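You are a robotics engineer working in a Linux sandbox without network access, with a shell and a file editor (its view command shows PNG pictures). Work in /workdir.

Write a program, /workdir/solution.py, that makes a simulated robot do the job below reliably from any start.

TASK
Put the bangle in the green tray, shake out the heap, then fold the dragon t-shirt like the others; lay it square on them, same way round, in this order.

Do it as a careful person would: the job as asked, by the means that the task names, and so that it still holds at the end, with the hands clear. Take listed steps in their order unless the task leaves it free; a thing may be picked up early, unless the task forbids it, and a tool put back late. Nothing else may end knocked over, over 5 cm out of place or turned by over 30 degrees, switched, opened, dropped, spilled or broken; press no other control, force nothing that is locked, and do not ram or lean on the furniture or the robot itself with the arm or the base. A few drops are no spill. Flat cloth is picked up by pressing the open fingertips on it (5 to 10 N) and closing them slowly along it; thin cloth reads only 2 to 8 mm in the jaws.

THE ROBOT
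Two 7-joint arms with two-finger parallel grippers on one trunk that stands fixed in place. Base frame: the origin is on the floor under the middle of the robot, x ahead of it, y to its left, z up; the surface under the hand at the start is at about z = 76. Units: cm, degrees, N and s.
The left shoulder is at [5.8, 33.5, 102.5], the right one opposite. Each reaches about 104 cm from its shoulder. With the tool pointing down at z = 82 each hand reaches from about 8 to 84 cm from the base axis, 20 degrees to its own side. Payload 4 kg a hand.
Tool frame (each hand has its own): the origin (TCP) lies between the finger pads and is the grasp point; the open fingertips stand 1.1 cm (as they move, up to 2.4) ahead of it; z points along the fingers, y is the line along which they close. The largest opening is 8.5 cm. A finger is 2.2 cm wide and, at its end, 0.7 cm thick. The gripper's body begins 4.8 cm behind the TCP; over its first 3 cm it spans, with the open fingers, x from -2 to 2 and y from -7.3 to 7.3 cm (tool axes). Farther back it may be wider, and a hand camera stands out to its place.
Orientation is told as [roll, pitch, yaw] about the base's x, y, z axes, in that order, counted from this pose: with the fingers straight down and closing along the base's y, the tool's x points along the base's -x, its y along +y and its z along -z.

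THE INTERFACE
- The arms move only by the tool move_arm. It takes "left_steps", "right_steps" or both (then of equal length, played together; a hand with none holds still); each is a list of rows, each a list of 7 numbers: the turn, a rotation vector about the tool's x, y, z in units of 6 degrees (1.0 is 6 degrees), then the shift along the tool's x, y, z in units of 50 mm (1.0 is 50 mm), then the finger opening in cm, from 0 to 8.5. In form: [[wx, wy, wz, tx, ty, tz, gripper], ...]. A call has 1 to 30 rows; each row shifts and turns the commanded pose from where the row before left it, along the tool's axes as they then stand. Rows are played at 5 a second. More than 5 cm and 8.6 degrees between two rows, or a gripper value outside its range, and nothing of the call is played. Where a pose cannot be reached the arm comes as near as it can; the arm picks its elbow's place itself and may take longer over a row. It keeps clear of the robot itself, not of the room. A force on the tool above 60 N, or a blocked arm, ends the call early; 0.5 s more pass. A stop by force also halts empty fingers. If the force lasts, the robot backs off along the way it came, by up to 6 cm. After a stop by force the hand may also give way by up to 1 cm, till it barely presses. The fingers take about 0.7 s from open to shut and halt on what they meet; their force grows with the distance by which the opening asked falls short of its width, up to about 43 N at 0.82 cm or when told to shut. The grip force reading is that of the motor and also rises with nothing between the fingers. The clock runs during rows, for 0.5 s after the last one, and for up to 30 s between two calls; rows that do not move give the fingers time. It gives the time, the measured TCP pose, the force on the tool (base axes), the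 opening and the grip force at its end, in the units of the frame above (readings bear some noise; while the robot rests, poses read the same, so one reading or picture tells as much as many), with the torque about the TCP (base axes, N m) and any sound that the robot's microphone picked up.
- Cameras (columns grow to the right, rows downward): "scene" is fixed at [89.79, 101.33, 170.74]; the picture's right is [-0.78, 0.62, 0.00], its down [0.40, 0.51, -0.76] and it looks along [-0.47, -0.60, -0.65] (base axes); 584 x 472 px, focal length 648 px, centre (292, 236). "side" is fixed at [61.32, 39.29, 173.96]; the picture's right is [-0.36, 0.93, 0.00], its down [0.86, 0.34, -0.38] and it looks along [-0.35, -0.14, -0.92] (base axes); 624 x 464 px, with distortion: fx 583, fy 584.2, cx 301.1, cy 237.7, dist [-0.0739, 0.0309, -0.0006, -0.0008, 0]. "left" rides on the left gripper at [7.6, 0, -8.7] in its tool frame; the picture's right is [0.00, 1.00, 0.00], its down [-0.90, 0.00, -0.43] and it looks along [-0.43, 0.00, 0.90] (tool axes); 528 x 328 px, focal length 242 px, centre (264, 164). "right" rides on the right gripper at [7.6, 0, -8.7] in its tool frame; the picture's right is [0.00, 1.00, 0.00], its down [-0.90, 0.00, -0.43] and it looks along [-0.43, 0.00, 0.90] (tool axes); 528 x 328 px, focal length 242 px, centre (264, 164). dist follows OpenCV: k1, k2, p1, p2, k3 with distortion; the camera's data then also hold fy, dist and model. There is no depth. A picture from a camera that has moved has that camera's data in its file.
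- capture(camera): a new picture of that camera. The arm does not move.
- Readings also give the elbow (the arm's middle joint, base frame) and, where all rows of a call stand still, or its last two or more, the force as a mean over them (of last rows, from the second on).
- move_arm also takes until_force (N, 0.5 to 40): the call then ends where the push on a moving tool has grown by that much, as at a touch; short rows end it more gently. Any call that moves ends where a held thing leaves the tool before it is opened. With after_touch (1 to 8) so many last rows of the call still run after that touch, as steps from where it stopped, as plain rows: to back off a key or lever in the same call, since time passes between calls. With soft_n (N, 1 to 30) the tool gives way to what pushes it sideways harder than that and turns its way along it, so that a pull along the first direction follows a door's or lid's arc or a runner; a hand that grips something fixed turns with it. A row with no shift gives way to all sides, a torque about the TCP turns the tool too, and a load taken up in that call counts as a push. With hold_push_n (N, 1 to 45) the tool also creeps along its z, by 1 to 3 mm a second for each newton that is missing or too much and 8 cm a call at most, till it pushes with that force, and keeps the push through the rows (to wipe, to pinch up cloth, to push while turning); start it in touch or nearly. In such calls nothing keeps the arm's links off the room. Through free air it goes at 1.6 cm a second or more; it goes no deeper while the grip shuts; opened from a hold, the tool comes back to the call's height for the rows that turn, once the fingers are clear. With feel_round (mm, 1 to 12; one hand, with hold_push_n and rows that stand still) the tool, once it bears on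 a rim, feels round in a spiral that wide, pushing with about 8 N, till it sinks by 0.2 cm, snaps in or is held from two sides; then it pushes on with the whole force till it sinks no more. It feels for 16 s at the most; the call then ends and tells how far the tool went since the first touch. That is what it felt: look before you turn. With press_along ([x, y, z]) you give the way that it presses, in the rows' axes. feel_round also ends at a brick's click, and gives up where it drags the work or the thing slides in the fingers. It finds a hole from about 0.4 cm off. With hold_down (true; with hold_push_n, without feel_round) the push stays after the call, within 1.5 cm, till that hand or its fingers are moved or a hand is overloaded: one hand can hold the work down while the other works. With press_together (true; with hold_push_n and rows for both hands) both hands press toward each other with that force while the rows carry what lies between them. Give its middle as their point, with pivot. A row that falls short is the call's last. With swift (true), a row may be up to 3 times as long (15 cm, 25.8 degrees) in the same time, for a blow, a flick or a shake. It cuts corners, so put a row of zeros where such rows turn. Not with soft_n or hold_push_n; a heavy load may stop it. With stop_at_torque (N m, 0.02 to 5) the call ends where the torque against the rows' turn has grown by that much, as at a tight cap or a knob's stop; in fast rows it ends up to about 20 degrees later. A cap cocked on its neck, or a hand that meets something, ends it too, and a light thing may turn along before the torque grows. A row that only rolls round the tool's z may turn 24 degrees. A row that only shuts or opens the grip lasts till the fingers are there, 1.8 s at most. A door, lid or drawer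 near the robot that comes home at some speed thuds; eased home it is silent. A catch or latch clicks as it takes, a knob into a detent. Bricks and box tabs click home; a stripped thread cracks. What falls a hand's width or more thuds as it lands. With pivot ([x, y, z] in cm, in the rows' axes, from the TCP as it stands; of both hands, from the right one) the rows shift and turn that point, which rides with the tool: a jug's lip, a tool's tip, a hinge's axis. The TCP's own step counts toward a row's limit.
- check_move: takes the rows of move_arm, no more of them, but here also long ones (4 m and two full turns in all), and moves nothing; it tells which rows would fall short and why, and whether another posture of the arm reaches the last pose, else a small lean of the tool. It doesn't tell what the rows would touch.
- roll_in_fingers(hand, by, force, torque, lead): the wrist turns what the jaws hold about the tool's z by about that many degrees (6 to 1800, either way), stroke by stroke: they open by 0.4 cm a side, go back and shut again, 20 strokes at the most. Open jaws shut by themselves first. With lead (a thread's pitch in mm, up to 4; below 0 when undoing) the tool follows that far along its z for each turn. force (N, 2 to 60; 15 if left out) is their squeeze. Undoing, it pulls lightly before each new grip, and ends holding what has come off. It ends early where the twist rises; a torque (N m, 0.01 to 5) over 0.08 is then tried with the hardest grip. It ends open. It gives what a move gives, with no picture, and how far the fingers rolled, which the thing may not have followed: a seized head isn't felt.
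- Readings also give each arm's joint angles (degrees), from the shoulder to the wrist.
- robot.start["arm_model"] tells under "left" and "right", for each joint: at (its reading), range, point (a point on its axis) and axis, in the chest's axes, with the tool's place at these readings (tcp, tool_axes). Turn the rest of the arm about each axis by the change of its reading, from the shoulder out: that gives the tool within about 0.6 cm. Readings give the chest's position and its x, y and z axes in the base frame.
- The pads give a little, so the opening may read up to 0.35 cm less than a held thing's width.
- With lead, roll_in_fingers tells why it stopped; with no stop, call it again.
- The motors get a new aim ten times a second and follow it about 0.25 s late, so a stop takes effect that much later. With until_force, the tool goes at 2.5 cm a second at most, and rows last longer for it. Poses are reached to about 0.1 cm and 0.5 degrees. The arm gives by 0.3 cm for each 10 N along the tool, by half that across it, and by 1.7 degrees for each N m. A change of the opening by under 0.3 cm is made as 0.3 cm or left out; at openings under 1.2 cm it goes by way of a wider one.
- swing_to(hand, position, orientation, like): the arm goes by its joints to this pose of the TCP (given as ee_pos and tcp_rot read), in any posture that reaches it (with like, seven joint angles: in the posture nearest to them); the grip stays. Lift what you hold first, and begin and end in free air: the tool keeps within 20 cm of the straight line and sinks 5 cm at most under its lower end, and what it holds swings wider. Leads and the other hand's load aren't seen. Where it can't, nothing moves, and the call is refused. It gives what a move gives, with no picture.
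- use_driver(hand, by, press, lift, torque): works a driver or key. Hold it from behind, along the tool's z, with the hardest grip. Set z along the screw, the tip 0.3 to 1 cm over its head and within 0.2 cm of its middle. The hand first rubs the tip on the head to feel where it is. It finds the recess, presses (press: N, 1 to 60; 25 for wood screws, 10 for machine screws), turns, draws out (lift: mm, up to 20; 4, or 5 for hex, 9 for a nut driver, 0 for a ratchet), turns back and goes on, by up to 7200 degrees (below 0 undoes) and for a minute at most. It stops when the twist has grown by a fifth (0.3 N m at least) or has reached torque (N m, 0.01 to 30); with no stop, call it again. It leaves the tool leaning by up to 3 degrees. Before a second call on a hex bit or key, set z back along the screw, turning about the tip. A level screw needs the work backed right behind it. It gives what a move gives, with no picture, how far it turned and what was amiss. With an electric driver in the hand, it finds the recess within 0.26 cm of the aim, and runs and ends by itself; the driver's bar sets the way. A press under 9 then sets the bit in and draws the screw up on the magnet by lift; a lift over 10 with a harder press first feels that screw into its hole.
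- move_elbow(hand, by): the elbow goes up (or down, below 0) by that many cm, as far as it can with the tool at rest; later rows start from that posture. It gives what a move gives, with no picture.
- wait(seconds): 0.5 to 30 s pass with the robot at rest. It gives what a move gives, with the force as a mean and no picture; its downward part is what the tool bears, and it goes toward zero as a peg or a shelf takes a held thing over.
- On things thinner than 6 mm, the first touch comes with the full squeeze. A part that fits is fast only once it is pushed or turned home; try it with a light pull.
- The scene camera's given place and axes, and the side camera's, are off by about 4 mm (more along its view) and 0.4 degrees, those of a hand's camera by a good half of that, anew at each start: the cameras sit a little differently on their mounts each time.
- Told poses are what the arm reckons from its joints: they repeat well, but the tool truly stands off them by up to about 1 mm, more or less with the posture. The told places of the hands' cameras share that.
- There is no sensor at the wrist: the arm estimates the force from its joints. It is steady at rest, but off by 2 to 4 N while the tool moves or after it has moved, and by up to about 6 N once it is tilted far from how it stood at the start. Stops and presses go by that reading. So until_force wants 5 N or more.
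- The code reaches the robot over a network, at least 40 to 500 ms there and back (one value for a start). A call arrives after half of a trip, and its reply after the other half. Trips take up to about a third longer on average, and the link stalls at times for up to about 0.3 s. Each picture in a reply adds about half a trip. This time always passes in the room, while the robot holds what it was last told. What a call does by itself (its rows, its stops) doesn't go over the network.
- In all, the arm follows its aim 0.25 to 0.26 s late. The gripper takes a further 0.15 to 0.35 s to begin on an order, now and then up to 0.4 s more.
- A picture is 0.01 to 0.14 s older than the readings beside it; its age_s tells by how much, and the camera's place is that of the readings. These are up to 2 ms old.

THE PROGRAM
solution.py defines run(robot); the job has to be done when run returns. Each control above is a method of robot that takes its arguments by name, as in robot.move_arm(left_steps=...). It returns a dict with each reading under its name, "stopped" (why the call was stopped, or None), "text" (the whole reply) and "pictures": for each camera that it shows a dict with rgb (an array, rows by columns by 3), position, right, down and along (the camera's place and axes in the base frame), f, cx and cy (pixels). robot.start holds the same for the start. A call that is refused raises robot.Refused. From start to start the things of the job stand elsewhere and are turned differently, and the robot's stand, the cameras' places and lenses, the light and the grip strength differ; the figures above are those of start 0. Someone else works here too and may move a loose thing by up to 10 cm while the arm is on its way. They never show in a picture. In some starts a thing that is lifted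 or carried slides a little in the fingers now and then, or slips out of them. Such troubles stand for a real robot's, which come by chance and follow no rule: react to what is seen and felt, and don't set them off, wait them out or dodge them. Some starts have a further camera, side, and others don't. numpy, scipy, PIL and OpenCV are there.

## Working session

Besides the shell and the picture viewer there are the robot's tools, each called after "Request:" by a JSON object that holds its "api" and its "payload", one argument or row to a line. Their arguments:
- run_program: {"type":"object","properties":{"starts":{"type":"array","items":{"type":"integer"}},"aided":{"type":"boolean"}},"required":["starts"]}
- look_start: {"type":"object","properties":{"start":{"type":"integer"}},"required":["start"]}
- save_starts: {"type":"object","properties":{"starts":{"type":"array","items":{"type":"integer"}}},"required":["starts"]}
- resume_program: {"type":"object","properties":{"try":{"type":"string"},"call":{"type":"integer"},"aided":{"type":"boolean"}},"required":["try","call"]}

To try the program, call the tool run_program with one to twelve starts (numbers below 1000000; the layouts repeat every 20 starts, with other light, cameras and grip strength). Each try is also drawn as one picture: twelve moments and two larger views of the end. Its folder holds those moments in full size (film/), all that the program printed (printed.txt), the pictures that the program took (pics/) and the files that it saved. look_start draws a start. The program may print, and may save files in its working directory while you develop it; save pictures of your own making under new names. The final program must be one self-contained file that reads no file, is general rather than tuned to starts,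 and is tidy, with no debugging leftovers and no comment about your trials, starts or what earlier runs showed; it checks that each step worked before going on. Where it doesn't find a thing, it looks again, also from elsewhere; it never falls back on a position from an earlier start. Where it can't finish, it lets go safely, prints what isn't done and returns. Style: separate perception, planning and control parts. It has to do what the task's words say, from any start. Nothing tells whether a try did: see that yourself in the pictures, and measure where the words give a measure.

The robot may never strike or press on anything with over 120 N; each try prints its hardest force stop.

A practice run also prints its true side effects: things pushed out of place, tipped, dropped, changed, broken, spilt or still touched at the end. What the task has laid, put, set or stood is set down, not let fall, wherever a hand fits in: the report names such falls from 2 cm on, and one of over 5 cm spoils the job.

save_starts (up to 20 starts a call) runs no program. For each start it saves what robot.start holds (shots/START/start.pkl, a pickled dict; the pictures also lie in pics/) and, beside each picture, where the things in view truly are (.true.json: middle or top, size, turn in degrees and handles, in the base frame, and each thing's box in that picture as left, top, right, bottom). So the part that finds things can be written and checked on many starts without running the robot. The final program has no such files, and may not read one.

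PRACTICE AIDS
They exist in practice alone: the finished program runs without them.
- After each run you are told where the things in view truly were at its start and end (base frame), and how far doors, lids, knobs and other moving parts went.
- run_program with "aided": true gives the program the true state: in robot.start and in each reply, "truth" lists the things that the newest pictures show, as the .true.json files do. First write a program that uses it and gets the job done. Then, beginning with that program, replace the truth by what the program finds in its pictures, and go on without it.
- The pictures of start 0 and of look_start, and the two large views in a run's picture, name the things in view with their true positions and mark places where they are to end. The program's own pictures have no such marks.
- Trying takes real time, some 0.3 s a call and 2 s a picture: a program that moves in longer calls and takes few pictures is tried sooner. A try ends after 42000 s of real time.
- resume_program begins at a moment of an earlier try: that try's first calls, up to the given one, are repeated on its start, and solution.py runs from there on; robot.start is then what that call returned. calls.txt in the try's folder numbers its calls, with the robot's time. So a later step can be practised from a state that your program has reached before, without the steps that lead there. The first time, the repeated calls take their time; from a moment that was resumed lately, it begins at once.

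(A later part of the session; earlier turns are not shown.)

```bash
cd /workdir && cat src/p0_head.py src/p1*.py
```

```text
"""Bangle into the tray; shake out the heap; fold the t-shirt and lay it on the pile.

Lengths are in cm and angles in degrees, in the base frame. A place on the shirt is
(u, v): u runs across it from its middle line, v from the hem toward the collar.
"""
from dataclasses import dataclass

import cv2
import numpy as np
from scipy import ndimage, optimize
from scipy.spatial.transform import Rotation, Slerp

HANDS = ("left", "right")
TABLE = 76.0

HALF_SHIRT = np.array([(25.3, 0), (25, 41.3), (30, 41), (35.7, 53.3), (18.3, 62), (8.5, 65), (4, 63)])
OUTLINE = np.vstack([HALF_SHIRT, HALF_SHIRT[::-1] * [-1, 1]])
PRINT_PLACE, PRINT_RADIUS = np.array([0, 40.5]), 10.3


class GiveUp(Exception):
    """A step cannot be finished."""


def norm(vector):
    return np.linalg.norm(vector, axis=-1)


def unit(angle):
    return np.array([np.cos(np.radians(angle)), np.sin(np.radians(angle))])


def bearing(vector):
    return np.degrees(np.arctan2(vector[1], vector[0]))


def wrap(angle, period=360):
    return (angle + period / 2) % period - period / 2


# ---------------------------------------------------------------- perception

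CELL = 1 / 3
ORIGIN = np.array([12.0, -78.0])
GRID = ORIGIN + CELL * np.moveaxis(np.indices((300, 504)), 0, -1)
OPEN_FINGER = np.array([(84, 190), (126, 190), (166, 243), (265, 272), (265, 330), (118, 330), (106, 294), (80, 232)])


def cells(points):
    """Map places as OpenCV points."""
    return np.round((np.asarray(points)[..., :2] - ORIGIN)[..., ::-1] / CELL).astype(np.int32)


def area(mask):
    return mask.sum() * CELL ** 2


def blur(image, sigma):
    return cv2.GaussianBlur(image.astype(np.float32), (0, 0), sigma / CELL)


def depth(mask):
    """How far each cell lies inside the mask."""
    return CELL * cv2.distanceTransform(mask.astype(np.uint8), cv2.DIST_L2, 5)


def grown(mask, by):
    return depth(~mask) <= by if by > 0 else depth(mask) > -by


def opened(mask, radius):
    return grown(grown(mask, -radius), radius)


def closed(mask, radius):
    return ndimage.binary_fill_holes(grown(grown(mask, radius), -radius) | mask)


def patches(mask, least):
    """The connected parts of a mask from a given area on, largest first."""
    labels, _ = ndimage.label(mask)
    sizes = np.bincount(labels.ravel()) * CELL ** 2
    return [labels == k for k in np.argsort(-sizes) if k and sizes[k] >= least]


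def filled(*polygons):
    mask = np.zeros(GRID.shape[:2], np.uint8)
    for polygon in polygons:
        cv2.fillPoly(mask, [cells(polygon)], 1)
    return mask > 0


def hull(mask):
    return cv2.convexHull(GRID[mask].astype(np.float32))[:, 0].astype(float)


def lookup(image, points):
    index = np.moveaxis((np.asarray(points)[..., :2] - ORIGIN) / CELL, -1, 0)
    values = ndimage.map_coordinates(image, index.reshape(2, -1), order=1, mode="nearest")
    return values.reshape(index.shape[1:])


class TopView:
    """A picture of an open hand's camera, redrawn as a map of log colours at one height."""

    def __init__(self, picture, height=TABLE + 0.3):
        self.picture = picture
        self.camera = np.array(picture["position"])
        rays = np.dstack([GRID, np.full(GRID.shape[:2], height)]) - self.camera
        ahead = np.maximum(rays @ picture["along"], 1e-3)
        pixel = [(picture[centre] + picture["f"] * (rays @ picture[axis]) / ahead).astype(np.float32)
                 for centre, axis in (("cx", "right"), ("cy", "down"))]
        free = np.ones(picture["rgb"].shape[:2], np.uint8)
        for side in (1, -1):
            cv2.fillPoly(free, [(OPEN_FINGER * [side, 1] + [picture["cx"], 0]).astype(np.int32)], 0)
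        self.seen = grown(cv2.remap(free, *pixel, cv2.INTER_NEAREST) > 0, -0.7)
        rgb = cv2.remap(np.ascontiguousarray(picture["rgb"]), *pixel, cv2.INTER_LINEAR, borderMode=cv2.BORDER_REPLICATE)
        self.colour = np.log(blur(rgb, 0.25) + 8)
        self.light = self.colour.mean(-1)
        redness = self.colour[..., 0] - self.colour[..., 1]
        wood = self.seen & (self.light > np.median(self.light[self.seen])) & (np.abs(redness - 0.2) < 0.2)
        self.redness = redness - np.median(redness[wood]) if wood.any() else redness - 0.2

    def edges(self):
        slope = np.hypot(*np.gradient(blur(self.colour[..., 2], 0.5), CELL))
        return (slope > 0.13) & grown(self.seen, -0.7)


def find_bangle(picture):
    """The middle of the orange ring, or None."""
    view = TopView(picture, TABLE + 1.1)
    for patch in patches(opened(closed(view.seen & (view.redness > 0.18), 0.7), 1), 20):
        middle, radius = cv2.minEnclosingCircle(GRID[patch].astype(np.float32))
        round_ = 2.8 < radius < 5.5 and area(patch) > 0.7 * np.pi * radius ** 2
        if round_ and lookup(view.redness, middle) < 0.18:
            return GRID[patch].mean(0)
    return None


def find_tray(picture):
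    """Corners of the green tray's rim, or None unless all of it shows."""
    view = TopView(picture, TABLE + 2)
    for patch in patches(closed(view.seen & (view.redness < -0.35), 1), 80):
        box = cv2.minAreaRect(GRID[patch].astype(np.float32))
        if max(box[1]) < 25 and view.seen[grown(patch, 0.5)].all():
            return cv2.boxPoints(box).astype(float)
    return None


def follow_tray(picture, corners):
    """The tray's corners anew, from a near picture that may show only a part of it."""
    view = TopView(picture, TABLE + 2)
    green = view.seen & (view.redness < -0.35)
    wood = view.seen & (np.abs(view.redness) < 0.1) & (view.light > np.median(view.light[view.seen]) - 0.3)
    middle = corners.mean(0)
    body = GRID[filled(corners)][::5] - middle
    places = GRID[norm(GRID - middle) < 12]
    match = lookup(1.0 * green - wood, places[:, None] + body).mean(1) - 0.01 * norm(places - middle)
    return corners - middle + places[match.argmax()]


@dataclass
class Stack:
    """A folded garment: its middle, the bearing of its collar end and its size."""
    middle: np.ndarray
    heading: float
    length: float
    width: float

    def place(self, along, across):
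        """The point that far from the folded end, and to the left of the middle line."""
        return self.middle + (along - self.length / 2) * unit(self.heading) + across * unit(self.heading + 90)

    def corners(self):
        return np.array([self.place(a * self.length, b * self.width / 2) for a, b in ((0, 1), (0, -1), (1, -1), (1, 1))])


def box_round(mask):
    """The smallest rectangle round a mask; the collar end is the one with the emptier corners."""
    middle, size, angle = cv2.minAreaRect(GRID[mask].astype(np.float32))
    heading = angle + 90 * (size[1] > size[0])
    heading += 180 * ((GRID[filled(hull(mask))].mean(0) - middle) @ unit(heading) > 0)
    return Stack(np.array(middle), wrap(heading), max(size) + CELL, min(size) + CELL)


def find_pile(picture, height, near):
    """The mask of the coloured garment that lies nearest to a place, or None."""
    view = TopView(picture, height)
    found = patches(opened(closed(view.seen & (view.redness > 0.25), 0.4), 1.5), 400)
    return min(found, key=lambda patch: norm(GRID[patch].mean(0) - near), default=None)


def patched(colour, known):
    """A colour map in which the unknown cells are filled in from the known ones."""
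    small = cv2.resize(np.dstack([colour, np.ones(known.shape)]) * known[..., None], None, fx=1 / 6, fy=1 / 6,
                       interpolation=cv2.INTER_AREA)
    spread = sum(weight * cv2.GaussianBlur(small, (0, 0), sigma) for weight, sigma in ((1, 1.5), (0.02, 4), (1e-4, 16)))
    guess = cv2.resize(spread[..., :3] / (spread[..., 3:] + 1e-15), known.shape[::-1])
    return np.where(known[..., None], colour, guess)


@dataclass
class Sight:
    """Masks of the shirt, of its print and of all that a camera saw."""
    cloth: np.ndarray
    ink: np.ndarray
    seen: np.ndarray

    def inside(self, point, by=1.3):
        """The nearest point that lies well on the cloth."""
        points = GRID[grown(self.cloth, -by)]
        return points[norm(points - point).argmin()]

    def end(self, heading):
        """A point just inside the cloth's farthest end in a direction."""
        points = GRID[self.cloth]
        return self.inside(points[(points @ unit(heading)).argmax()])


class Table:
    """What is where on the table at the start, and how the table looks without the shirt."""

    def __init__(self, pictures):
        self.first = views = [TopView(picture) for picture in pictures]
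        self.edge = self.near_edge(views)
        on_top = GRID[..., 0] > self.edge + 1.7
        things = [self.things(view) & on_top for view in views]
        self.heap = self.find_heap(views, things)
        things = [closed(mask, 1) for mask in things]
        around_heap = grown(self.heap, 5)
        self.bare = [patched(view.colour, view.seen & on_top & ~grown(mask, 1) & ~around_heap)
                     for view, mask in zip(views, things)]
        self.taken = np.any(things, 0) & ~around_heap

    @staticmethod
    def near_edge(views):
        light = np.ma.concatenate([np.ma.array(np.diff(blur(view.light, 0.4), axis=0), mask=~view.seen[:-1])
                                   for view in views], 1)
        step = np.ma.median(light, 1).filled(0)[:int(40 / CELL)]
        return ORIGIN[0] + CELL * (np.flatnonzero(step > 0.6 * step.max())[-1] - 0.5)

    @staticmethod
    def things(view):
        dark = view.light < np.median(view.light[view.seen]) - 0.75
        return view.edges() | view.seen & (dark | (np.abs(view.redness) > 0.25))

    @staticmethod
    def find_heap(views, things):
        coloured = np.any([view.seen & (np.abs(view.redness) > 0.25) for view in views], 0)
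        bright = np.any([view.seen & (view.light > np.median(view.light[view.seen])) for view in views], 0)
        rumpled = closed(np.any(things, 0) & ~grown(opened(closed(coloured, 0.5), 3), 3), 2)
        found = [patch for patch in patches(opened(rumpled, 3), 200) if bright[patch].mean() > 0.35]
        if not found:
            raise GiveUp("no heap is to be seen")
        return filled(hull(min(found, key=lambda patch: norm(GRID[patch].mean(0)))))

    def shirt(self, pictures):
        """Masks of the shirt and of its print, from pictures taken where the first ones were."""
        votes, weights = 0, 1e-12
        for picture, first, bare in zip(pictures, self.first, self.bare):
            view = TopView(picture)
            both = view.seen & first.seen
            change = view.colour - first.colour
            wood = both & (np.abs(first.colour - bare).max(-1) < 1e-4)
            counts, bins = np.histogram(change[wood][:, 2], 100, (-1, 1))
            gain = np.median(change[wood & (np.abs(change[..., 2] - bins[counts.argmax()] - 0.01) < 0.04)], 0)
            fixed = grown(self.taken, 1) | (GRID[..., 0] < self.edge)
            same = fixed & (np.abs(change - gain).max(-1) < 0.25)
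            red, green, blue = np.moveaxis(view.colour - gain - bare, -1, 0)
            score = np.clip(blue / 0.4, -0.2, 1.2) * 0.4 + np.clip((blue - red) / 0.2, -0.5, 1.2) * 0.3 \
                + np.clip((green - red) / 0.1, -0.5, 1.2) * 0.3
            weight = both / (20 ** 2 + norm(GRID - view.camera[:2]) ** 2) ** 2
            dark = ~fixed & (green < -0.2)
            votes = votes + weight * np.array([score * (~same & (green > -0.5)), dark, dark & (red - green > 0.2)])
            weights = weights + weight
        pale, dark, red = votes / weights
        cloth = opened(pale > 0.36, 0.6)
        ink = (dark > 0.5) & grown(opened(red > 0.5, 0.3), 4) & grown(cloth, PRINT_RADIUS + 1)
        found = patches(closed(cloth | ink, 1.5), 100)
        if not found:
            raise GiveUp("the shirt is not to be seen")
        return Sight(found[0], ink & found[0], weights > 2e-12)


def cut(polygon, normal, offset):
    """The part of a polygon on the inner side of a line."""
    beyond = polygon @ normal - offset
    following = np.roll(polygon, -1, 0)
    crosses = beyond * np.roll(beyond, -1) < 0
    share = beyond / np.where(crosses, beyond - np.roll(beyond, -1), 1)
    points = np.stack([polygon, polygon + share[:, None] * (following - polygon)], 1)
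    return points[np.stack([beyond <= 0, crosses], 1)]


def mirrored(points, normal, offset):
    return points - 2 * (points @ normal - offset)[..., None] * normal


@dataclass
class Shirt:
    """A flat shirt with one straight fold: what lies beyond `crease` in the direction `flap` is turned over.

    `hem` is the middle of the hem, `heading` the bearing of the collar; u runs to the left of it."""
    hem: np.ndarray
    heading: float
    flap: float = 0.0
    crease: float = 99.0
    misfit: float = 0.0
    face_up: bool = False

    def place(self, points):
        return self.hem + np.asarray(points) @ np.array([unit(self.heading + 90), unit(self.heading)])

    def beyond(self, point):
        return np.asarray(point) @ unit(self.flap) - self.crease

    def parts(self, polygon=OUTLINE):
        """Where the main part of a shape on the shirt lies, and where its turned part."""
        normal = unit(self.flap)
        turned = mirrored(cut(polygon, -normal, -self.crease), normal, self.crease)
        return self.place(cut(polygon, normal, self.crease)), self.place(turned)

    def print_parts(self):
        return self.parts(PRINT_PLACE + PRINT_RADIUS * unit(np.arange(0, 360, 20)).T)


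class ShirtFit:
    """Fits the outline of a once folded shirt to what is seen."""
    MIDDLE = np.array([0, 33.0])

    def __init__(self, sight):
        self.sight, self.places = sight, GRID[1::3, 1::3].copy()
        self.cloth, self.ink, self.seen = (cv2.resize(mask.astype(np.float32), None, fx=CELL, fy=CELL, interpolation=cv2.INTER_AREA)
                                           for mask in (sight.cloth, sight.ink, sight.seen))

    def shirt(self, values):
        x, y, heading, flap, crease = values
        shirt = Shirt(np.zeros(2), heading, flap, crease + self.MIDDLE @ unit(flap))
        shirt.hem = np.array([x, y]) - shirt.place(self.MIDDLE)
        return shirt

    def drawn(self, polygons):
        image = np.zeros(self.sight.cloth.shape, np.uint8)
        for polygon in filter(len, polygons):
            cv2.fillPoly(image, [cells(polygon)], 255)
        return cv2.resize(image, self.cloth.shape[::-1], interpolation=cv2.INTER_AREA) * np.float32(1 / 255)

    def misfit(self, values):
        shirt = self.shirt(values)
        surplus = (self.drawn(shirt.parts()) - self.cloth) * self.seen
        inward = shirt.crease - (self.places - shirt.hem) @ unit(shirt.heading + 90 - shirt.flap)
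        wrong = (np.abs(surplus) * np.where((surplus > 0) & (inward < 10), 0.4, 1)).sum()
        if self.ink.any():
            wrong += 2 * (self.ink * (1 - self.drawn(shirt.print_parts()))).sum()
        return wrong / self.cloth.sum()

    def guesses(self):
        """Each way to fold the shirt, laid with its crease along each long side of the cloth."""
        corners = cv2.approxPolyDP(hull(self.sight.cloth).astype(np.float32), 2, True)[:, 0]
        sides = np.roll(corners, -1, 0) - corners
        outward = [bearing(side) - 90 for side in sides[np.argsort(-norm(sides))[:3]]]
        middle, stage = GRID[self.sight.cloth].mean(0), GRID.mean((0, 1))
        for flap in range(0, 360, 10):
            for crease in (0, 4, 8, 12, 16, 21, 26, 36):
                moments = cv2.moments(self.drawn(self.shirt([*stage, 0, flap, crease]).parts()))
                offset = ORIGIN + CELL + np.array([moments["m01"], moments["m10"]]) / moments["m00"] - stage
                for side in outward:
                    heading = side - 90 + flap
                    yield np.array([*(middle - norm(offset) * unit(bearing(offset) + heading)), heading, flap, crease])

    def refined(self, guess):
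        simplex = guess + np.vstack([np.zeros(5), np.diag([2, 2, 5, 7, 2])])
        return optimize.minimize(self.misfit, guess, method="Nelder-Mead",
                                 options={"initial_simplex": simplex, "xatol": 0.2, "fatol": 1e-3, "maxfev": 250})

    def shows_front(self, shirt):
        """Whether the main part lies face up, by where the print shows."""
        main, turned = (self.drawn([part]) for part in shirt.print_parts())
        covered = self.drawn(shirt.parts()[1:])
        expected = [(False, 0 * main), (False, turned), (True, main), (True, main * (1 - covered))]
        return min(expected, key=lambda case: np.abs(case[1] - self.ink).sum())[0]

    def best(self):
        unlike = []
        for guess in sorted(self.guesses(), key=self.misfit):
            if len(unlike) < 14 and all(np.abs(wrap(guess[2:4] - other[2:4])).max() > 15 for other in unlike):
                unlike.append(guess)
        fits = [self.refined(guess) for guess in unlike]
        fit = self.refined(min(fits, key=lambda fit: fit.fun).x)
        shirt = self.shirt(fit.x)
        shirt.misfit, shirt.face_up = fit.fun, self.shows_front(shirt)
        return shirt
```

```bash
cd /workdir && cat src/p2*.py src/p3*.py
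```

```text
# ------------------------------------------------------------------ planning

SHOULDER = {"left": np.array([5.8, 33.5, 102.5]), "right": np.array([5.8, -33.5, 102.5])}
UPPER_ARM, FOREARM, WRIST_TO_TIP, TCP_TO_TIP = 42.1, 31.4, 33.4, 2.4
ARM_CLEARANCE = 17.0
FINGERS_DOWN = Rotation.from_matrix(np.diag([1.0, -1.0, -1.0]))
CAMERA_FROM_TIP, CAMERA_SLANT = np.array([7.6, 0, -11.1]), 25.5
PILE_TOP = TABLE + 4.0

HEM_HOLD, SHOULDER_HOLD, SLEEVE_HOLD = np.array([24, 2.0]), np.array([26.5, 56]), np.array([33, 52.0])
CORNER_INSET = 2.8


@dataclass
class Pose:
    """Where the shut fingertips are, the bearing of the camera's side and where the fingers lean to.

    With no yaw the hand keeps the one it has; with no lean it leans no more than its reach needs."""
    point: np.ndarray
    yaw: float = None
    lean: np.ndarray = None

    def moved(self, by=(0, 0), up=0.0):
        return Pose(self.point + [*by, up], self.yaw, self.lean)


def over(place, height, yaw=None):
    return Pose(np.array([*place, TABLE + height]), yaw)


def attitude(yaw, lean):
    lean = np.asarray(lean, float)
    tilt = Rotation.from_rotvec(np.stack([lean[..., 1], -lean[..., 0], 0 * lean[..., 0]], -1), degrees=True)
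    return tilt * Rotation.from_rotvec(np.multiply.outer(yaw, [0, 0, 1]), degrees=True) * FINGERS_DOWN


def viewpoint(x, y, z):
    """The pose that has the hand's camera look straight down from a point."""
    lean = np.array([CAMERA_SLANT, 0])
    return Pose(np.array([x, y, z]) - attitude(0, lean).apply(CAMERA_FROM_TIP), 0, lean)


def arm_joints(hand, points, leans):
    """Elbow and wrist, with the elbow up, and the way the fingers point."""
    tilt = np.radians(norm(leans))[..., None]
    fingers = np.concatenate([np.sinc(tilt / np.pi) * np.radians(leans), -np.cos(tilt)], -1)
    wrist = points - WRIST_TO_TIP * fingers
    line = wrist - SHOULDER[hand]
    length = norm(line)[..., None]
    line = line / length
    up = [0, 0, 1] - line * line[..., 2:]
    along = np.minimum((length ** 2 + UPPER_ARM ** 2 - FOREARM ** 2) / (2 * length), UPPER_ARM)
    elbow = SHOULDER[hand] + along * line + np.sqrt(UPPER_ARM ** 2 - along ** 2) * up / (norm(up)[..., None] + 1e-9)
    return elbow, wrist, fingers


def least_tilt(hand, points, toward):
    """The least tilt in a direction with which each point is reached, and whether it is."""
    tilts = np.arange(121.0)
    elbow, wrist, fingers = arm_joints(hand, points[..., None, :], tilts[:, None] * toward[..., None, :])
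    stretch = norm(wrist - SHOULDER[hand])
    fine = (stretch < 71.8) & (((wrist - elbow) * fingers).sum(-1) > FOREARM * np.cos(np.radians(105)))
    return tilts[np.where(fine.any(-1), fine.argmax(-1), stretch.argmin(-1))], fine.any(-1)


def arm_points(hand, points, leans):
    elbow, wrist, fingers = arm_joints(hand, points, leans)
    shoulder = SHOULDER[hand] + 0 * wrist
    chain = [shoulder - [0, 0, 25], shoulder, elbow, wrist, wrist + (WRIST_TO_TIP - 9) * fingers]
    return np.concatenate([np.linspace(a, b, 7, axis=-2) for a, b in zip(chain, chain[1:])], -2)


def outward(hand, points):
    away = (points - SHOULDER[hand])[..., :2]
    return away / norm(away)[..., None]


def eased(values, reach):
    """A smooth curve that lies nowhere under the values."""
    return ndimage.uniform_filter1d(ndimage.maximum_filter1d(values, 2 * reach + 1), 2 * reach + 1, mode="nearest")


def trace(hand, poses):
    """Points, yaws and leans in small steps through some poses."""
    knots = np.arange(len(poses))
    steps = np.linspace(0, knots[-1], 16 * knots[-1] + 1)

    def between(values):
        return np.stack([np.interp(steps, knots, column) for column in np.transpose(values)], -1)

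    points = between([pose.point for pose in poses])
    yaws = np.interp(steps, *zip(*[(k, pose.yaw) for k, pose in enumerate(poses) if pose.yaw is not None]))
    away = outward(hand, points)
    leans = away * least_tilt(hand, points, away)[0][:, None]
    leans += between([(0, 0) if pose.lean is None else pose.lean - lean for pose, lean in zip(poses, leans[::16])])
    return points, yaws, leans


def keep_apart(traces):
    """Where the arms would meet, the hand nearer to the robot leans more, so that its arm passes below."""
    inner, outer = sorted(HANDS, key=lambda hand: traces[hand][0][:, 0].mean())
    points, _, leans = traces[inner]
    away, more = outward(inner, points), np.arange(0, 76, 3.0)
    ducked = arm_points(inner, points[:, None], leans[:, None] + more[:, None] * away[:, None])
    other = arm_points(outer, traces[outer][0], traces[outer][2])
    gaps = norm(ducked[:, :, :, None] - other[:, None, None]).min((2, 3))
    needed = more[np.minimum(gaps, ARM_CLEARANCE).argmax(1)]
    ramp = np.minimum(1, np.arange(len(points)) / 6)
    leans += away * (needed + (eased(needed, 3) - needed) * ramp[::-1])[:, None] * ramp[:, None]


def sag(rotations, opening):
    """Outer points of the gripper, from the place of the shut fingertips, in base axes."""
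    short = 5.7 - np.sqrt(5.7 ** 2 - (opening / 2 - 0.63) ** 2)
    boxes = [(1.1, opening / 2 + 0.6, -short), (2, 6.4 + 0.1 * opening, -7.2), (4.6, 4.6, -14)]
    points = [(a * x, b * y, z) for x, y, z in boxes for a in (1, -1) for b in (1, -1)] + [(10, 4, -10), (10, -4, -10)]
    return np.array(points) @ np.swapaxes(rotations.as_matrix(), -1, -2)


def grip_pose(hand, place, yaw, height=0.0, turn=0.0):
    """A pose with both fingertips on a place, as near to a yaw as the reach allows; None if it is too far.

    `turn` is how far the hand is to turn afterwards."""
    point = np.array([*place, TABLE + height])
    radial = bearing(outward(hand, point))
    yaws = radial + wrap(yaw - radial, 5) + np.arange(-110, 111, 5.0)
    tilts, fine = least_tilt(hand, point, unit(yaws).T)
    cost = tilts + 0.8 * np.abs(wrap(yaws - yaw, 180)) + 0.01 * np.abs(yaws + turn / 2 - radial) + 999 * ~fine
    best = cost.argmin()
    return Pose(point, yaws[best], tilts[best] * unit(yaws[best])) if fine[best] and tilts[best] < 66 else None


class Room:
    """Finds places on the table that are free and within reach."""

    def __init__(self, table):
        self.table = table
        free = ~table.taken & (GRID[..., 0] > table.edge) & np.any([view.seen for view in table.first], 0)
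        self.clearance = depth(free) - depth(~free)
        self.floor = TABLE + (PILE_TOP - TABLE) * table.taken

    def is_clear(self, place, margin=1.5):
        return lookup(self.clearance, place) > margin

    def best_frame(self, headings, covered, pinched, reached, extra=lambda places, heading: 0):
        """The origin and heading that suit some (left, ahead) points best.

        `covered` points have a margin and a weight, `pinched` ones a hand, `reached` ones a hand and a height."""
        origins, best = GRID[::3, ::3].reshape(-1, 2), (np.inf,)
        for heading in headings:
            frame = Shirt(origins, heading)
            cost = extra(origins, heading)
            for point, margin, weight in covered:
                room = lookup(self.clearance, frame.place(point))
                cost = cost + weight * (np.maximum(margin - room, 0) + 0.05 * np.maximum(margin + 3 - room, 0))
            for point, hand in pinched:
                far = norm(frame.place(point) - SHOULDER[hand][:2])
                cost = cost + 0.15 * np.maximum(far - 68, 0) + 3 * np.maximum(far - 92, 0)
            for point, hand, height in reached:
                places = frame.place(point)
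                far = np.hypot(norm(places - SHOULDER[hand][:2]), TABLE + height - SHOULDER[hand][2])
                cost = cost + 0.05 * np.maximum(far - 85, 0) + 20 * (np.maximum(far - 103, 0) + np.maximum(22 - places[:, 0], 0))
            best = min(best, (cost.min(), heading, tuple(origins[cost.argmin()])))
        return Shirt(np.array(best[2]), best[1])

    def for_line(self):
        """Where the left hand ends when it draws the shirt out into a line, and the way it goes."""
        covered = [((0, 0), 7, 3), ((0, -78), 4, 2)] + [((side * 13, ahead), 1, 1) for side in (1, -1) for ahead in (-25, -45, -65)]
        return self.best_frame(range(40, 111, 5), covered, [((0, 0), "left"), ((0, -50), "left"), ((0, -70), "right")],
                               [((0, -78), "left", 82)])

    def for_spread(self, span):
        """Where the middle of the held edge ends when the shirt is laid out by two far corners, and the way it goes."""
        covered = [((side * left, ahead), margin, weight) for side in (1, -1) for left, ahead, margin, weight
                   in ((span / 2, 0, 8, 4), (30, -12, 1, 1), (25, -24, 1, 1), (12, -44, 3, 2))]
        return self.best_frame(range(-30, 31, 5), covered, [((span / 2, 0), "left"), ((-span / 2, 0), "right")],
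                               [((span / 2, -52), "left", 52), ((-span / 2, -52), "right", 52)])

    def for_shirt(self, width):
        """Where the shirt is to lie for its folds."""
        near, collar = np.array([-1, 1]), np.array([width / 2 - CORNER_INSET, 61.5])
        holds = [(HEM_HOLD, "left"), (SHOULDER_HOLD, "right")]
        covered = [(point, 0, 0.6) for point in [*OUTLINE[OUTLINE[:, 0] < 15], (-25, 8), (-25, 16), (-17, 0), (-9, 0), (0, 0)]]
        covered += [(HEM_HOLD * near, 4, 3), (SLEEVE_HOLD * near, 3, 0.6), (SHOULDER_HOLD * near, 3, 3),
                    (collar, 4, 3), (collar * near, 4, 3), (SHOULDER_HOLD, 6, 4), (HEM_HOLD, 4, 1)]
        pinched = [(HEM_HOLD * near, "left"), (collar * near, "left"), (collar, "right")]
        reached = [(hold - [back, 0], hand, height) for hold, hand in holds for back, height in ((1, 5), (65, 64))]
        return self.best_frame(range(-125, -69, 2), covered, pinched, reached)

    def for_packet(self, strip, pile):
        """Where the long strip is best folded across, on its way to the pile."""
        half = pile.width / 2 - CORNER_INSET
        corners = [((half, ahead), "left") for ahead in (2, pile.length)] + [((-half, ahead), "right") for ahead in (2, pile.length)]

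        def detour(origins, heading):
            aside = [np.abs((origins + 14 * unit(heading) - stack.middle) @ unit(stack.heading + 90)) for stack in (strip, pile)]
            return 0.004 * aside[0] ** 2 + 0.002 * aside[1] ** 2 + 0.05 * norm(origins - pile.middle) \
                + 0.003 * (wrap(heading - strip.heading - 180) ** 2 + wrap(heading - pile.heading) ** 2)

        frame = self.best_frame(range(60, 111, 2), [(point, 7, 2) for point, _ in corners], corners, [], detour)
        return Stack(frame.place((0, pile.length / 2)), frame.heading, pile.length, strip.width)


def free_hold(shirt, sight, point):
    """Where a point of the shirt can be pinched without another part of it, or None."""
    beyond = shirt.beyond(point)
    place = shirt.place(mirrored(point, unit(shirt.flap), shirt.crease) if beyond > 0 else point)
    other = shirt.parts()[0 if beyond > 0 else 1].astype(np.float32)
    overlaps = len(other) > 2 and cv2.pointPolygonTest(other, tuple(place), True) > -1.5
    hold = sight.inside(place)
    return None if overlaps and abs(beyond) > 5 or norm(hold - place) > 8 else hold


def side_holds(shirt, sight, room):
    """Grips on the hem corner and the shoulder of one side, and whether they lay the shirt face down; or None."""
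    wearers_left = -1 if shirt.face_up else 1
    for side in (wearers_left, -wearers_left):
        places = [free_hold(shirt, sight, point * [side, 1]) for point in (HEM_HOLD, SHOULDER_HOLD)]
        if any(place is None or not room.is_clear(place) for place in places):
            continue
        heading = bearing(places[1] - places[0])
        turn = wrap(-100 - heading)
        grips = {hand: grip_pose(hand, place, heading, turn=turn) for hand, place in zip(HANDS, places)}
        if all(grips.values()) and abs(wrap(heading + 90)) < 85 and norm(places[1] - places[0]) > 25:
            return grips, side == wearers_left
    return None


def first_flap_lies_well(shirt, width):
    """Whether the shirt lies smooth and face down, with its far side turned in where it should be."""
    return shirt.misfit < 0.075 and not shirt.face_up and abs(wrap(shirt.heading + 100)) < 40 \
        and abs(wrap(shirt.flap)) < 5 and abs(shirt.beyond((width / 2, 62))) < 2.5


# ------------------------------------------------------------------- control

READING_ZERO = Rotation.from_matrix(np.diag([-1.0, 1.0, -1.0]))
WIDE_OPEN, EMPTY_GAP = 8.5, 0.08


class Mishap(Exception):
    """A move or a grip failed in a way that a new try may mend."""


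class Arms:
    """Moves the hands by poses of their fingertips."""

    def __init__(self, robot):
        self.robot, self.reading, self.floor = robot, robot.start, None
        self.opening = {hand: min(self.gap(hand), WIDE_OPEN) for hand in HANDS}

    def gap(self, hand):
        return self.reading[f"{hand}_finger_gap"]

    def push(self, hand):
        return self.reading[f"{hand}_force"][2]

    def holds(self, hand):
        return self.opening[hand] == 0 and self.gap(hand) > EMPTY_GAP

    def rotation(self, hand):
        return Rotation.from_euler("xyz", self.reading[f"{hand}_tcp_rot"], degrees=True) * READING_ZERO

    def pose(self, hand):
        fingers = self.rotation(hand).apply([0, 0, 1])
        lean = np.degrees(np.arccos(np.clip(-fingers[2], -1, 1))) * unit(bearing(fingers))
        yaw = bearing((FINGERS_DOWN * attitude(0, lean).inv() * self.rotation(hand)).apply([1, 0, 0]))
        point = self.reading[f"{hand}_ee_pos"] + TCP_TO_TIP * fingers
        radial = bearing(outward(hand, point))
        return Pose(point, radial + wrap(yaw - radial), lean)

    def picture(self, hand):
        return self.robot.capture(camera=hand)["pictures"][hand]

    def swing(self, hand, pose):
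        """Goes to a pose by the joints, into the posture with the elbow up and the wrist unwound."""
        rotation = attitude(pose.yaw, pose.lean)
        base = bearing(outward(hand, pose.point)) * (1 if hand == "right" else -1)
        self.reading = self.robot.swing_to(
            hand=hand, position=(pose.point - rotation.apply([0, 0, TCP_TO_TIP])).tolist(),
            orientation=(rotation * READING_ZERO).as_euler("xyz", degrees=True).tolist(), like=[float(base), 15, 0, 40, 0, 100, 0])

    def play(self, steps, **options):
        """Plays (fingertip point, rotation, opening) steps, one a row."""
        stride = 2.97 if options.get("swift") else 0.99
        for first in range(0, len(next(iter(steps.values()))), 30):
            rows = {f"{hand}_steps": self.rows(hand, path[first:first + 30], stride) for hand, path in steps.items()}
            self.reading = self.robot.move_arm(**rows, **options)
            self.opening.update({hand: rows[f"{hand}_steps"][-1][6] for hand in steps})
            if "out of reach" in self.reading["text"]:
                raise Mishap("a hand fell short")
            if self.reading["stopped"]:
                if "until_force" in options:
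                    return
                raise Mishap(self.reading["stopped"])

    def rows(self, hand, path, stride):
        point, rotation, rows = np.array(self.reading[f"{hand}_ee_pos"]), self.rotation(hand), []
        for tip, aim, opening in path:
            turn = (rotation.inv() * aim).as_rotvec(degrees=True)
            shift = rotation.inv().apply(tip - aim.apply([0, 0, TCP_TO_TIP]) - point)
            turn, shift = turn / max(1, norm(turn) / (8.6 * stride)), shift / max(1, norm(shift) / (5 * stride))
            rows.append([*(turn / 6).tolist(), *(shift / 5).tolist(), float(opening)])
            point, rotation = point + rotation.apply(shift), rotation * Rotation.from_rotvec(turn, degrees=True)
        return rows

    def above_floor(self, points, rotations, opening):
        if self.floor is None:
            return points
        gripper = points[..., None, :] + sag(rotations, opening)
        lacking = (lookup(self.floor, gripper) + 0.5 - gripper[..., 2]).max(-1)
        return points + np.multiply.outer(np.maximum(lacking, 0), [0, 0, 1])

    def move(self, routes, opening=None, speed=23.0, **options):
        """Takes hands through equally many poses each, at so many cm a second."""
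        legs = len(next(iter(routes.values())))
        traces = {hand: trace(hand, [self.pose(hand), *routes.get(hand, [self.pose(hand)] * legs)]) for hand in HANDS}
        keep_apart(traces)
        paths, time = {}, 1e-6
        for hand in routes:
            points, yaws, leans = traces[hand]
            rotations = attitude(yaws, leans)
            points = self.above_floor(points, rotations, self.opening[hand] if opening is None else opening)
            turns = np.degrees((rotations[:-1].inv() * rotations[1:]).magnitude())
            time = np.maximum(time, np.maximum(norm(np.diff(points, axis=0)) / speed, turns / max(40, 1.7 * speed)))
            paths[hand] = points, rotations
        time = np.r_[0, np.cumsum(time)]
        beats = np.linspace(0, time[-1], int(np.ceil(5 * time[-1])) + 1)[1:]
        self.play({hand: [(np.array([np.interp(beat, time, column) for column in points.T]), rotation,
                           self.opening[hand] if opening is None else opening)
                          for beat, rotation in zip(beats, Slerp(time, rotations)(beats))]
                   for hand, (points, rotations) in paths.items()}, **({"swift": True} if speed > 24 else {}), **options)

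    def set_fingers(self, hands, opening):
        self.play({hand: [(self.pose(hand).point, self.rotation(hand), opening)] for hand in hands})

    def touching(self, hand, point, opening, lift):
        """The step that has the lowest corner of the fingers that far over a point."""
        rotation = self.rotation(hand)
        return point + [0, 0, lift - sag(rotation, opening)[:4, 2].min()], rotation, opening

    def pinch(self, grips, opening=4.5, thickness=0.1):
        """Presses the open fingertips on the cloth and shuts them along it."""
        self.move({hand: [grip.moved(up=12), grip.moved(up=4)] for hand, grip in grips.items()}, opening, speed=45)
        for _ in range(2):
            free = {hand: self.push(hand) for hand in grips}
            self.play({hand: [self.touching(hand, grip.point, opening, thickness + lift) for lift in (1.5, 0.4, -0.2)]
                       for hand, grip in grips.items()})
            lifts = {hand: thickness - 0.2 + np.clip(0.03 * (self.push(hand) - free[hand] - 8), -0.3, 1.5) for hand in grips}
            self.play({hand: [self.touching(hand, grip.point, share * opening, lifts[hand]) for share in (1, 0.75, 0.5, 0.27, 0)]
                       for hand, grip in grips.items()})
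            grips = {hand: grip for hand, grip in grips.items() if not self.holds(hand)}
            if not grips:
                return
            opening, thickness = opening + 2, thickness - 0.2
            self.move({hand: [grip.moved(up=3)] for hand, grip in grips.items()})
            self.set_fingers(grips, opening)
        raise Mishap("the fingers came up empty")

    def check_hold(self, hands):
        if not all(self.holds(hand) for hand in hands):
            raise Mishap("the cloth slipped out")

    def stretch(self, by):
        """Moves the hands apart till the cloth between them pulls; gives the span."""
        apart = unit(bearing(self.pose("left").point - self.pose("right").point)) * by / 2
        self.move({"left": [self.pose("left").moved(apart)], "right": [self.pose("right").moved(-apart)]}, speed=2.5, until_force=5.5)
        self.check_hold(HANDS)
        return norm(self.pose("left").point - self.pose("right").point)

    def shake(self, hands, heading, angle):
        """Flicks the hands from their wrists, three times."""
        steps = {}
        for hand in hands:
            tip, rotation = self.pose(hand).point, self.rotation(hand)
            flicked = Rotation.from_rotvec([*(angle * unit(heading - 90)), 0], degrees=True) * rotation
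            out = tip + flicked.apply([0, 0, WRIST_TO_TIP]) - rotation.apply([0, 0, WRIST_TO_TIP])
            steps[hand] = 3 * (2 * [(out, flicked, 0)] + 2 * [(tip, rotation, 0)])
        self.play(steps, swift=True)
        self.check_hold(hands)

    def release(self, hands, stroke=(0, 0), opening=3.5):
        """Opens the fingers, strokes the pinched edge down with them and lifts them off."""
        steps = {}
        for hand in hands:
            rotation = self.rotation(hand)
            tip = self.above_floor(self.pose(hand).point, rotation, opening)
            shares = ((0, 0), (0.35, 0), (0.7, 0), (1, 0.3), (1, 3), (1, 7)) if any(stroke) else ((0, 0), (0, 3), (0, 7))
            steps[hand] = [(tip + [*(share * np.array(stroke)), up], rotation, opening) for share, up in shares]
        self.play(steps)
```

```bash
cd /workdir && cat src/p4*.py dev/hooks.py dev/build.sh
```

```text
# ------------------------------------------------------------------- the job

LOOKOUT = {"left": viewpoint(60, 30, 148), "right": viewpoint(31, -4, 147)}
RIGHT_ASIDE = Pose(np.array([40, -45, 122.0]), 0)


class Job:
    def __init__(self, robot):
        self.arms = Arms(robot)
        self.table = self.room = self.pile = None

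    def look(self):
        self.arms.move({hand: [pose] for hand, pose in LOOKOUT.items()}, WIDE_OPEN, speed=50)
        return [self.arms.picture(hand) for hand in HANDS]

    def see_shirt(self):
        return self.table.shirt(self.look())

    def search(self, finder, name, near=None):
        """Looks for a small thing from close by, if its place is roughly known, then from farther off."""
        views = [] if near is None else [Pose(np.array([*near, TABLE + height]), 0) for height in (12, 32)]
        for pose in views + [viewpoint(x, y, 140) for x, y in ((32, 42), (50, 30), (26, 60))]:
            self.arms.move({"left": [pose]}, WIDE_OPEN, speed=40)
            found = finder(self.arms.picture("left"))
            if found is not None:
                return found
        raise GiveUp(f"the {name} is not to be seen")

    def put_bangle_away(self):
        for hand in ("right", "left"):
            self.arms.swing(hand, LOOKOUT[hand])
        tray = self.search(find_tray, "tray")
        bangle = self.search(find_bangle, "bangle")
        for _ in range(7):
            bangle = self.search(find_bangle, "bangle", bangle)
            if norm(bangle - tray.mean(0)) < 2.3:
                return
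            try:
                self.carry_bangle(bangle, tray)
            except Mishap:
                self.arms.release(["left"], opening=2)
            self.arms.move({"left": [self.arms.pose("left").moved(up=8)]})
            tray = self.search(find_tray, "tray")
            bangle = self.search(find_bangle, "bangle")
        raise GiveUp("the bangle would not go into the tray")

    def carry_bangle(self, bangle, tray):
        """Takes the bangle by its wall and sets it down in the middle of the tray."""
        arms = self.arms
        yaw = wrap(bearing(tray.mean(0) - bangle), 180)
        wall = 3.35 * unit(yaw + 90)
        arms.move({"left": [over(bangle + wall, 3.5, yaw)]}, 4, speed=40)
        arms.move({"left": [over(bangle + wall, 0.4)]}, until_force=8)
        if arms.pose("left").point[2] > TABLE + 1.2:
            raise Mishap("the fingers met something")
        arms.set_fingers(["left"], 0)
        arms.move({"left": [over(bangle + wall, 3.9)]}, speed=10)
        for _ in range(4):
            arms.check_hold(["left"])
            aim = tray.mean(0)
            arms.move({"left": [over(aim + wall, 3.9)]}, speed=15)
            tray = follow_tray(arms.picture("left"), tray)
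            if norm(tray.mean(0) - aim) < 1:
                break
        arms.move({"left": [over(tray.mean(0) + wall, 1.0)]}, until_force=6)
        arms.release(["left"], opening=1.8)

    def survey(self):
        pictures = self.look()
        self.table = Table(pictures)
        self.room = Room(self.table)
        self.arms.floor = self.room.floor
        self.measure_pile(GRID[self.table.heap].mean(0), pictures[1])

    def measure_pile(self, near, picture):
        mask = find_pile(picture, PILE_TOP - 0.5, near)
        if mask is None:
            raise GiveUp("the pile is not to be seen")
        self.pile = box_round(mask)
        self.pile.length += 1.0
        self.pile.width += 0.4

    def look_at_pile(self):
        x, y = self.pile.middle
        self.arms.move({"left": [LOOKOUT["left"]], "right": [viewpoint(x - 3, y + 2, 138)]}, WIDE_OPEN, speed=50)
        return self.arms.picture("right")

    def take_heap(self, sight):
        """Takes the top of the heap with the left hand, going deeper till the fingers catch cloth."""
        top = sight.inside(GRID[filled(hull(sight.cloth))].mean(0))
        yaw = bearing(top - SHOULDER["left"][:2])
        for height in (8, 4, 0.5):
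            self.arms.move({"left": [over(top, 18, yaw), over(top, height)], "right": [RIGHT_ASIDE] * 2}, WIDE_OPEN, speed=40)
            self.arms.set_fingers(["left"], 0)
            if self.arms.holds("left"):
                return
        raise Mishap("the heap gave no hold")

    def take_end(self, sight, place):
        inward = bearing(GRID[sight.cloth & (norm(GRID - place) < 10)].mean(0) - place)
        grip = grip_pose("left", place, inward)
        if grip is None or not self.room.is_clear(place):
            self.take_heap(sight)
            return False
        self.arms.move({"left": [grip.moved(up=14)], "right": [RIGHT_ASIDE]}, 5, speed=45)
        self.arms.pinch({"left": grip}, 5)
        return True

    def draw_out(self):
        """Lifts what the left hand holds, shakes it and lays it in a line; gives the way the hand went."""
        line, start = self.room.for_line(), self.arms.pose("left").point[:2]
        top, end = line.place((0, -78)), line.place((0, 0))
        self.arms.move({"left": [over(start, 20), over(top, 82, -40)]}, speed=35)
        self.arms.shake(["left"], bearing(top - SHOULDER["left"][:2]), -16)
        self.arms.move({"left": [over(line.place((0, -35)), 35), over(end, 1, -40)]}, speed=30)
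        self.arms.release(["left"], opening=5)
        return line.heading

    def hang_up(self, grips, frame, middle, height):
        """Pinches two places, hangs the shirt between the hands across a frame and shakes it; gives the span."""
        self.arms.pinch(grips)
        between = (grips["left"].point - grips["right"].point)[:2]
        turn, half = wrap(frame.heading + 90 - bearing(between)), norm(between) / 2 - 4
        routes = {}
        for hand, side in zip(HANDS, (1, -1)):
            start, end = grips[hand].point[:2], frame.place(np.add(middle, (side * half, 0)))
            routes[hand] = [over(start + 0.15 * (end - start), 14), over(end, height, grips[hand].yaw + turn)]
        self.arms.move(routes, speed=32)
        span = self.arms.stretch(13) - 1.5
        self.arms.move({hand: [over(frame.place(np.add(middle, (side * span / 2, 0))), height)] for hand, side in zip(HANDS, (1, -1))})
        self.arms.shake(HANDS, frame.heading, 12)
        return span

    def spread(self, sight, heading):
        """Lays the shirt out by the two ends of its line; gives the way the hands went."""
        ends = sight.end(heading), sight.end(heading + 180)
        grips = {hand: grip_pose(hand, end, heading) for hand, end in zip(HANDS, ends)}
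        if not all(grips.values()) or not all(map(self.room.is_clear, ends)) or norm(ends[0] - ends[1]) < 40:
            raise Mishap("the ends cannot be taken")
        frame = self.room.for_spread(norm(ends[0] - ends[1]))
        span = self.hang_up(grips, frame, (0, -52), 56)
        self.arms.move({hand: [over(frame.place((side * span / 2, ahead)), height) for ahead, height in ((-50, 48), (-10, 7), (0, 1))]
                        for hand, side in zip(HANDS, (1, -1))})
        self.arms.release(HANDS, opening=5)
        return frame.heading

    def lay_by_side(self, grips, face_down):
        """Lays the shirt out flat by one side; if that puts it face down, the held side is then turned in."""
        shirt = self.room.for_shirt(self.pile.width)
        frame = Shirt(shirt.place((0, SHOULDER_HOLD[1])), shirt.heading + 90)
        span = self.hang_up(grips, frame, (27, -40), 65)
        crease, routes = self.pile.width / 2, {}
        for hand, left, out in (("left", span, HEM_HOLD[0]), ("right", 0, SHOULDER_HOLD[0])):
            way = [(out - 58, 58), (out - 14, 13), (out - 1, 4 if face_down else 1)]
            if face_down:
                way += [(crease + 3, 8.5), (crease - 5, 7), (2 * crease - out, 1.2)]
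            routes[hand] = [over(frame.place((left, ahead)), height) for ahead, height in way]
        self.arms.move({hand: route[:3] for hand, route in routes.items()})
        if face_down:
            self.arms.move({hand: route[3:] for hand, route in routes.items()}, speed=16)
        self.arms.release(HANDS, (-3 if face_down else 0) * unit(frame.heading))
        return frame.heading

    def put_down(self):
        """Lays whatever the hands still hold on the free table and lets go."""
        holding = [hand for hand in HANDS if self.arms.holds(hand)]
        if self.room and any(self.arms.pose(hand).point[2] > TABLE + 9 for hand in holding):
            frame = self.room.for_spread(60)
            places = {hand: frame.place((side * 15, -15)) for hand, side in zip(HANDS, (1, -1))}
            self.arms.move({hand: [over(places[hand], self.arms.pose(hand).point[2] - TABLE), over(places[hand], 4)]
                            if hand in holding else [over(SHOULDER[hand][:2] + [40, 0], 40)] * 2 for hand in HANDS})
        self.arms.release(HANDS)

    def open_out(self):
        """Shakes and lays the shirt till it lies face down with its far side turned in."""
        heading, last = None, "heap"
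        for _ in range(16):
            sight = self.see_shirt()
            shirt = ShirtFit(sight).best() if last != "line" and area(sight.cloth) > 1500 else None
            known = shirt is not None and shirt.misfit < 0.16
            if known and first_flap_lies_well(shirt, self.pile.width):
                return shirt, sight
            side = known and side_holds(shirt, sight, self.room)
            corners = [free_hold(shirt, sight, HEM_HOLD * [u, 1]) for u in (1, -1)] if known else []
            corners = [place for place in corners if place is not None and grip_pose("left", place, 0)]
            try:
                if side:
                    heading, last = self.lay_by_side(*side), "laid"
                elif last == "line":
                    heading, last = self.spread(sight, heading), "laid"
                elif last == "heap" and not corners:
                    self.take_heap(sight)
                    heading, last = self.draw_out(), "laid"
                else:
                    by_corner = self.take_end(sight, corners[0] if corners else sight.end(heading + 180))
                    heading, last = self.draw_out(), "line" if by_corner else "laid"
            except Mishap:
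                self.put_down()
                last = "heap"
        raise GiveUp("the shirt would not lie flat")

    def fold_near_side(self, shirt, sight):
        """Turns the near side in, parallel to the far crease; gives the long strip."""
        normal, offset = -unit(shirt.flap), self.pile.width - shirt.crease
        inward = unit(shirt.heading + 90 - shirt.flap)
        line = shirt.place(normal * offset) @ inward
        choices = {"left": [HEM_HOLD + [0, up] for up in (0, 3, 6, 9)], "right": np.linspace(SLEEVE_HOLD, (22, 58), 6)}
        grips, routes = {}, {}
        for hand in HANDS:
            places = [sight.inside(shirt.place(point * [-1, 1])) for point in choices[hand]]
            place = next(filter(self.room.is_clear, places), None)
            grips[hand] = place is not None and grip_pose(hand, place, shirt.heading)
            if not grips[hand]:
                raise Mishap("the near side cannot be taken")
            radius = line - place @ inward
            routes[hand] = [over(place + inward * radius * (1 - np.cos(angle)), 1.2 + 0.75 * radius * np.sin(angle))
                            for angle in np.radians((30, 60, 90, 120, 150, 180))]
        self.arms.pinch(grips)
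        self.arms.move(routes, speed=18)
        self.arms.check_hold(HANDS)
        self.arms.release(HANDS, 3 * inward)
        return self.see_stack(shirt.heading)

    def see_stack(self, heading):
        sight = self.see_shirt()
        stack = box_round(opened(sight.cloth, 2))
        stack.heading = heading + wrap(stack.heading - heading, 180)
        return stack, sight

    def corner_grips(self, stack, sight, along, yaws):
        """Grips on the two corners at one end of a stack, with the left hand nearer to the robot."""
        places = [sight.inside(stack.place(along, side * (stack.width / 2 - CORNER_INSET)), 1.8) for side in (1, -1)]
        grips = {hand: grip_pose(hand, place, yaw) for hand, place, yaw in zip(HANDS, sorted(places, key=lambda p: p[0]), yaws)}
        if not all(grips.values()):
            raise Mishap("a corner is out of reach")
        return grips

    def carry(self, grips, stack, way, speed):
        """Takes two held corners through (along, height) stations on a stack's middle line."""
        between = (grips["left"].point - grips["right"].point)[:2]
        turn = wrap(stack.heading + 90 - bearing(between))
        self.arms.move({hand: [grips[hand].moved(up=4)] + [over(stack.place(along, side * norm(between) / 2), height, grips[hand].yaw + turn)
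                                                           for along, height in way]
                        for hand, side in zip(HANDS, (1, -1))}, speed=speed)
        self.arms.check_hold(HANDS)

    def fold_across(self, strip, sight):
        """Lifts the strip by its shoulders and lays it back over its own lower end."""
        packet = self.room.for_packet(strip, self.pile)
        grips = self.corner_grips(strip, sight, strip.length - 3, 2 * [strip.heading + 90])
        self.arms.pinch(grips, thickness=0.3)
        top = packet.length - 3
        self.carry(grips, packet, [(22, 38), (10, 52), (0, top + 2), (0.55 * top, 0.6 * top), (top, 1.3)], 20)
        self.arms.release(HANDS, 3.5 * unit(packet.heading))
        return self.see_stack(packet.heading)

    def lay_on_pile(self, packet, sight):
        """Draws the packet onto the pile by its folded end."""
        self.measure_pile(self.pile.middle, self.look_at_pile())
        grips = self.corner_grips(packet, sight, 2.3, (packet.heading, packet.heading + 90))
        self.arms.pinch(grips, thickness=0.6)
        height = PILE_TOP - TABLE
        self.carry(grips, self.pile, [(self.pile.length, height + 7), (12, height + 4), (2.3, height + 1)], 14)
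        self.arms.release(HANDS)
        self.look()
        self.look_at_pile()

    def fold_shirt(self):
        self.survey()
        for _ in range(3):
            try:
                strip, sight = self.fold_near_side(*self.open_out())
                self.lay_on_pile(*self.fold_across(strip, sight))
                return
            except Mishap:
                self.put_down()
        raise GiveUp("the folds would not come out neatly")


def run(robot):
    job = Job(robot)
    steps = [("the bangle is not in the tray", job.put_bangle_away), ("the t-shirt is not folded on the pile", job.fold_shirt)]
    for done, (_, step) in enumerate(steps):
        try:
            step()
        except (GiveUp, Mishap, robot.Refused) as reason:
            print(f"Not done ({reason}):", "; ".join(text for text, _ in steps[done:]))
            return


# ======== DEV HOOKS (not part of the final program)
import json as _json, time as _time, sys as _sys, traceback as _tb
CAP = 260
class _Cut(BaseException): pass
def _L(*a):
    with open('log.txt', 'a') as f: print(*a, file=f)
def _tag():
    f = _sys._getframe(2); names = []
    while f:
        if type(f.f_locals.get('self')).__name__ in ('Job', 'Arms') and f.f_code.co_name not in ('play', 'picture', 'move', 'fold_shirt', 'look', 'see_shirt', 'see_stack', '<listcomp>'): names.append(f.f_code.co_name)
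        f = f.f_back
    return '.'.join(names[::-1])
class _Robot:
    def __init__(s, r): s.r = r; s.start = r.start; s.Refused = r.Refused; s.t0 = _time.time(); s.n = 0; s.meta = {}; s.t = 0; s.t1 = None; s.last = {}
    def note(s, r, tag, n=''):
        s.n += 1; s.last = r; dt = r['time_s'] - s.t; s.t = r['time_s']
        _L(f"{s.n} [{_time.time()-s.t0:.0f}] t={s.t:.1f} +{dt:.1f} {tag} {n}", *[f"{h[0]}{np.round(r[h+'_ee_pos'],1).tolist()} F{np.round(r[h+'_force']).astype(int).tolist()} g{r[h+'_finger_gap']} q{np.round(r[h+'_joint angles']).astype(int).tolist()}".replace(', ', ',') for h in HANDS], r['stopped'] or '', *[l for l in r['text'].split('\n') if not l.startswith(('left_', 'right_', 'time_s', 'chest')) and 'allow a turn' not in l])
        return r
    def move_arm(s, **k):
        tag = _tag(); r = s.note(s.r.move_arm(**k), tag, len(k.get('left_steps') or k.get('right_steps')))
        if tag.endswith(EXTRA):
            for cam in ('scene', 'left', 'right'): s.save(cam, 'x.' + tag)
        return r
    def swing_to(s, **k): return s.note(s.r.swing_to(**k), _tag())
    def wait(s, **k): return s.note(s.r.wait(**k), _tag())
    def __getattr__(s, n): return getattr(s.r, n)
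    def save(s, cam, tag):
        r = s.r.capture(camera=cam); s.n += 1
        _L(f"{s.n} cap {cam} {tag}", *[(t['own_corners'], t['lies_open']) for t in r.get('truth', []) if 'dragon' in t['name'] and cam == 'right'])
        p = dict(r['pictures'][cam]); cv2.imwrite(f'c{s.n:03d}_{cam}_{tag}.png', p.pop('rgb')[..., ::-1])
        s.meta[s.n] = dict(cam=cam, tag=tag, pic=p, truth=r.get('truth'), t=s.t)
        _json.dump(s.meta, open('meta.json', 'w'), default=lambda a: a.tolist()); return r
    def capture(s, camera):
        tag = _tag(); r = s.save(camera, tag)
        if tag == 'open_out' and camera == 'right':
            s.t1 = s.t1 or s.t
            if s.t - s.t1 > CAP: raise _Cut()
        return r
EXTRA = ('hang_up.shake', 'fold_across.pinch_', 'carry', 'fold_near_side', 'lay_by_side')
def _logged(owner, name):
    f = getattr(owner, name) if owner else globals()[name]
    def g(*a, **k):
        r = f(*a, **k)
        with np.printoptions(precision=1, suppress=True, legacy='1.25'): _L('  >', name, str(r[0] if name == 'see_stack' else r)[:400])
        return r
    setattr(owner, name, g) if owner else globals().__setitem__(name, g)
for _o, _n in ((ShirtFit, 'best'), (Room, 'best_frame'), (None, 'side_holds'), (None, 'box_round'), (None, 'find_bangle'), (None, 'follow_tray')): _logged(_o, _n)
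Mishap.__init__ = lambda s, *a: (_L('  ! Mishap', *a), Exception.__init__(s, *a))[1]
_run = run
def run(robot):
    try: _run(_Robot(robot))
    except _Cut: print('cut')
    except Exception: _L(_tb.format_exc()); print(_tb.format_exc()[-300:])
#!/bin/sh
cd /workdir; if [ "$1" = final ]; then cat src/p*.py > solution.py; else cat src/p*.py dev/hooks.py $1 > solution.py; fi; python3 -c "import ast;ast.parse(open('solution.py').read())"; wc -l solution.py
```

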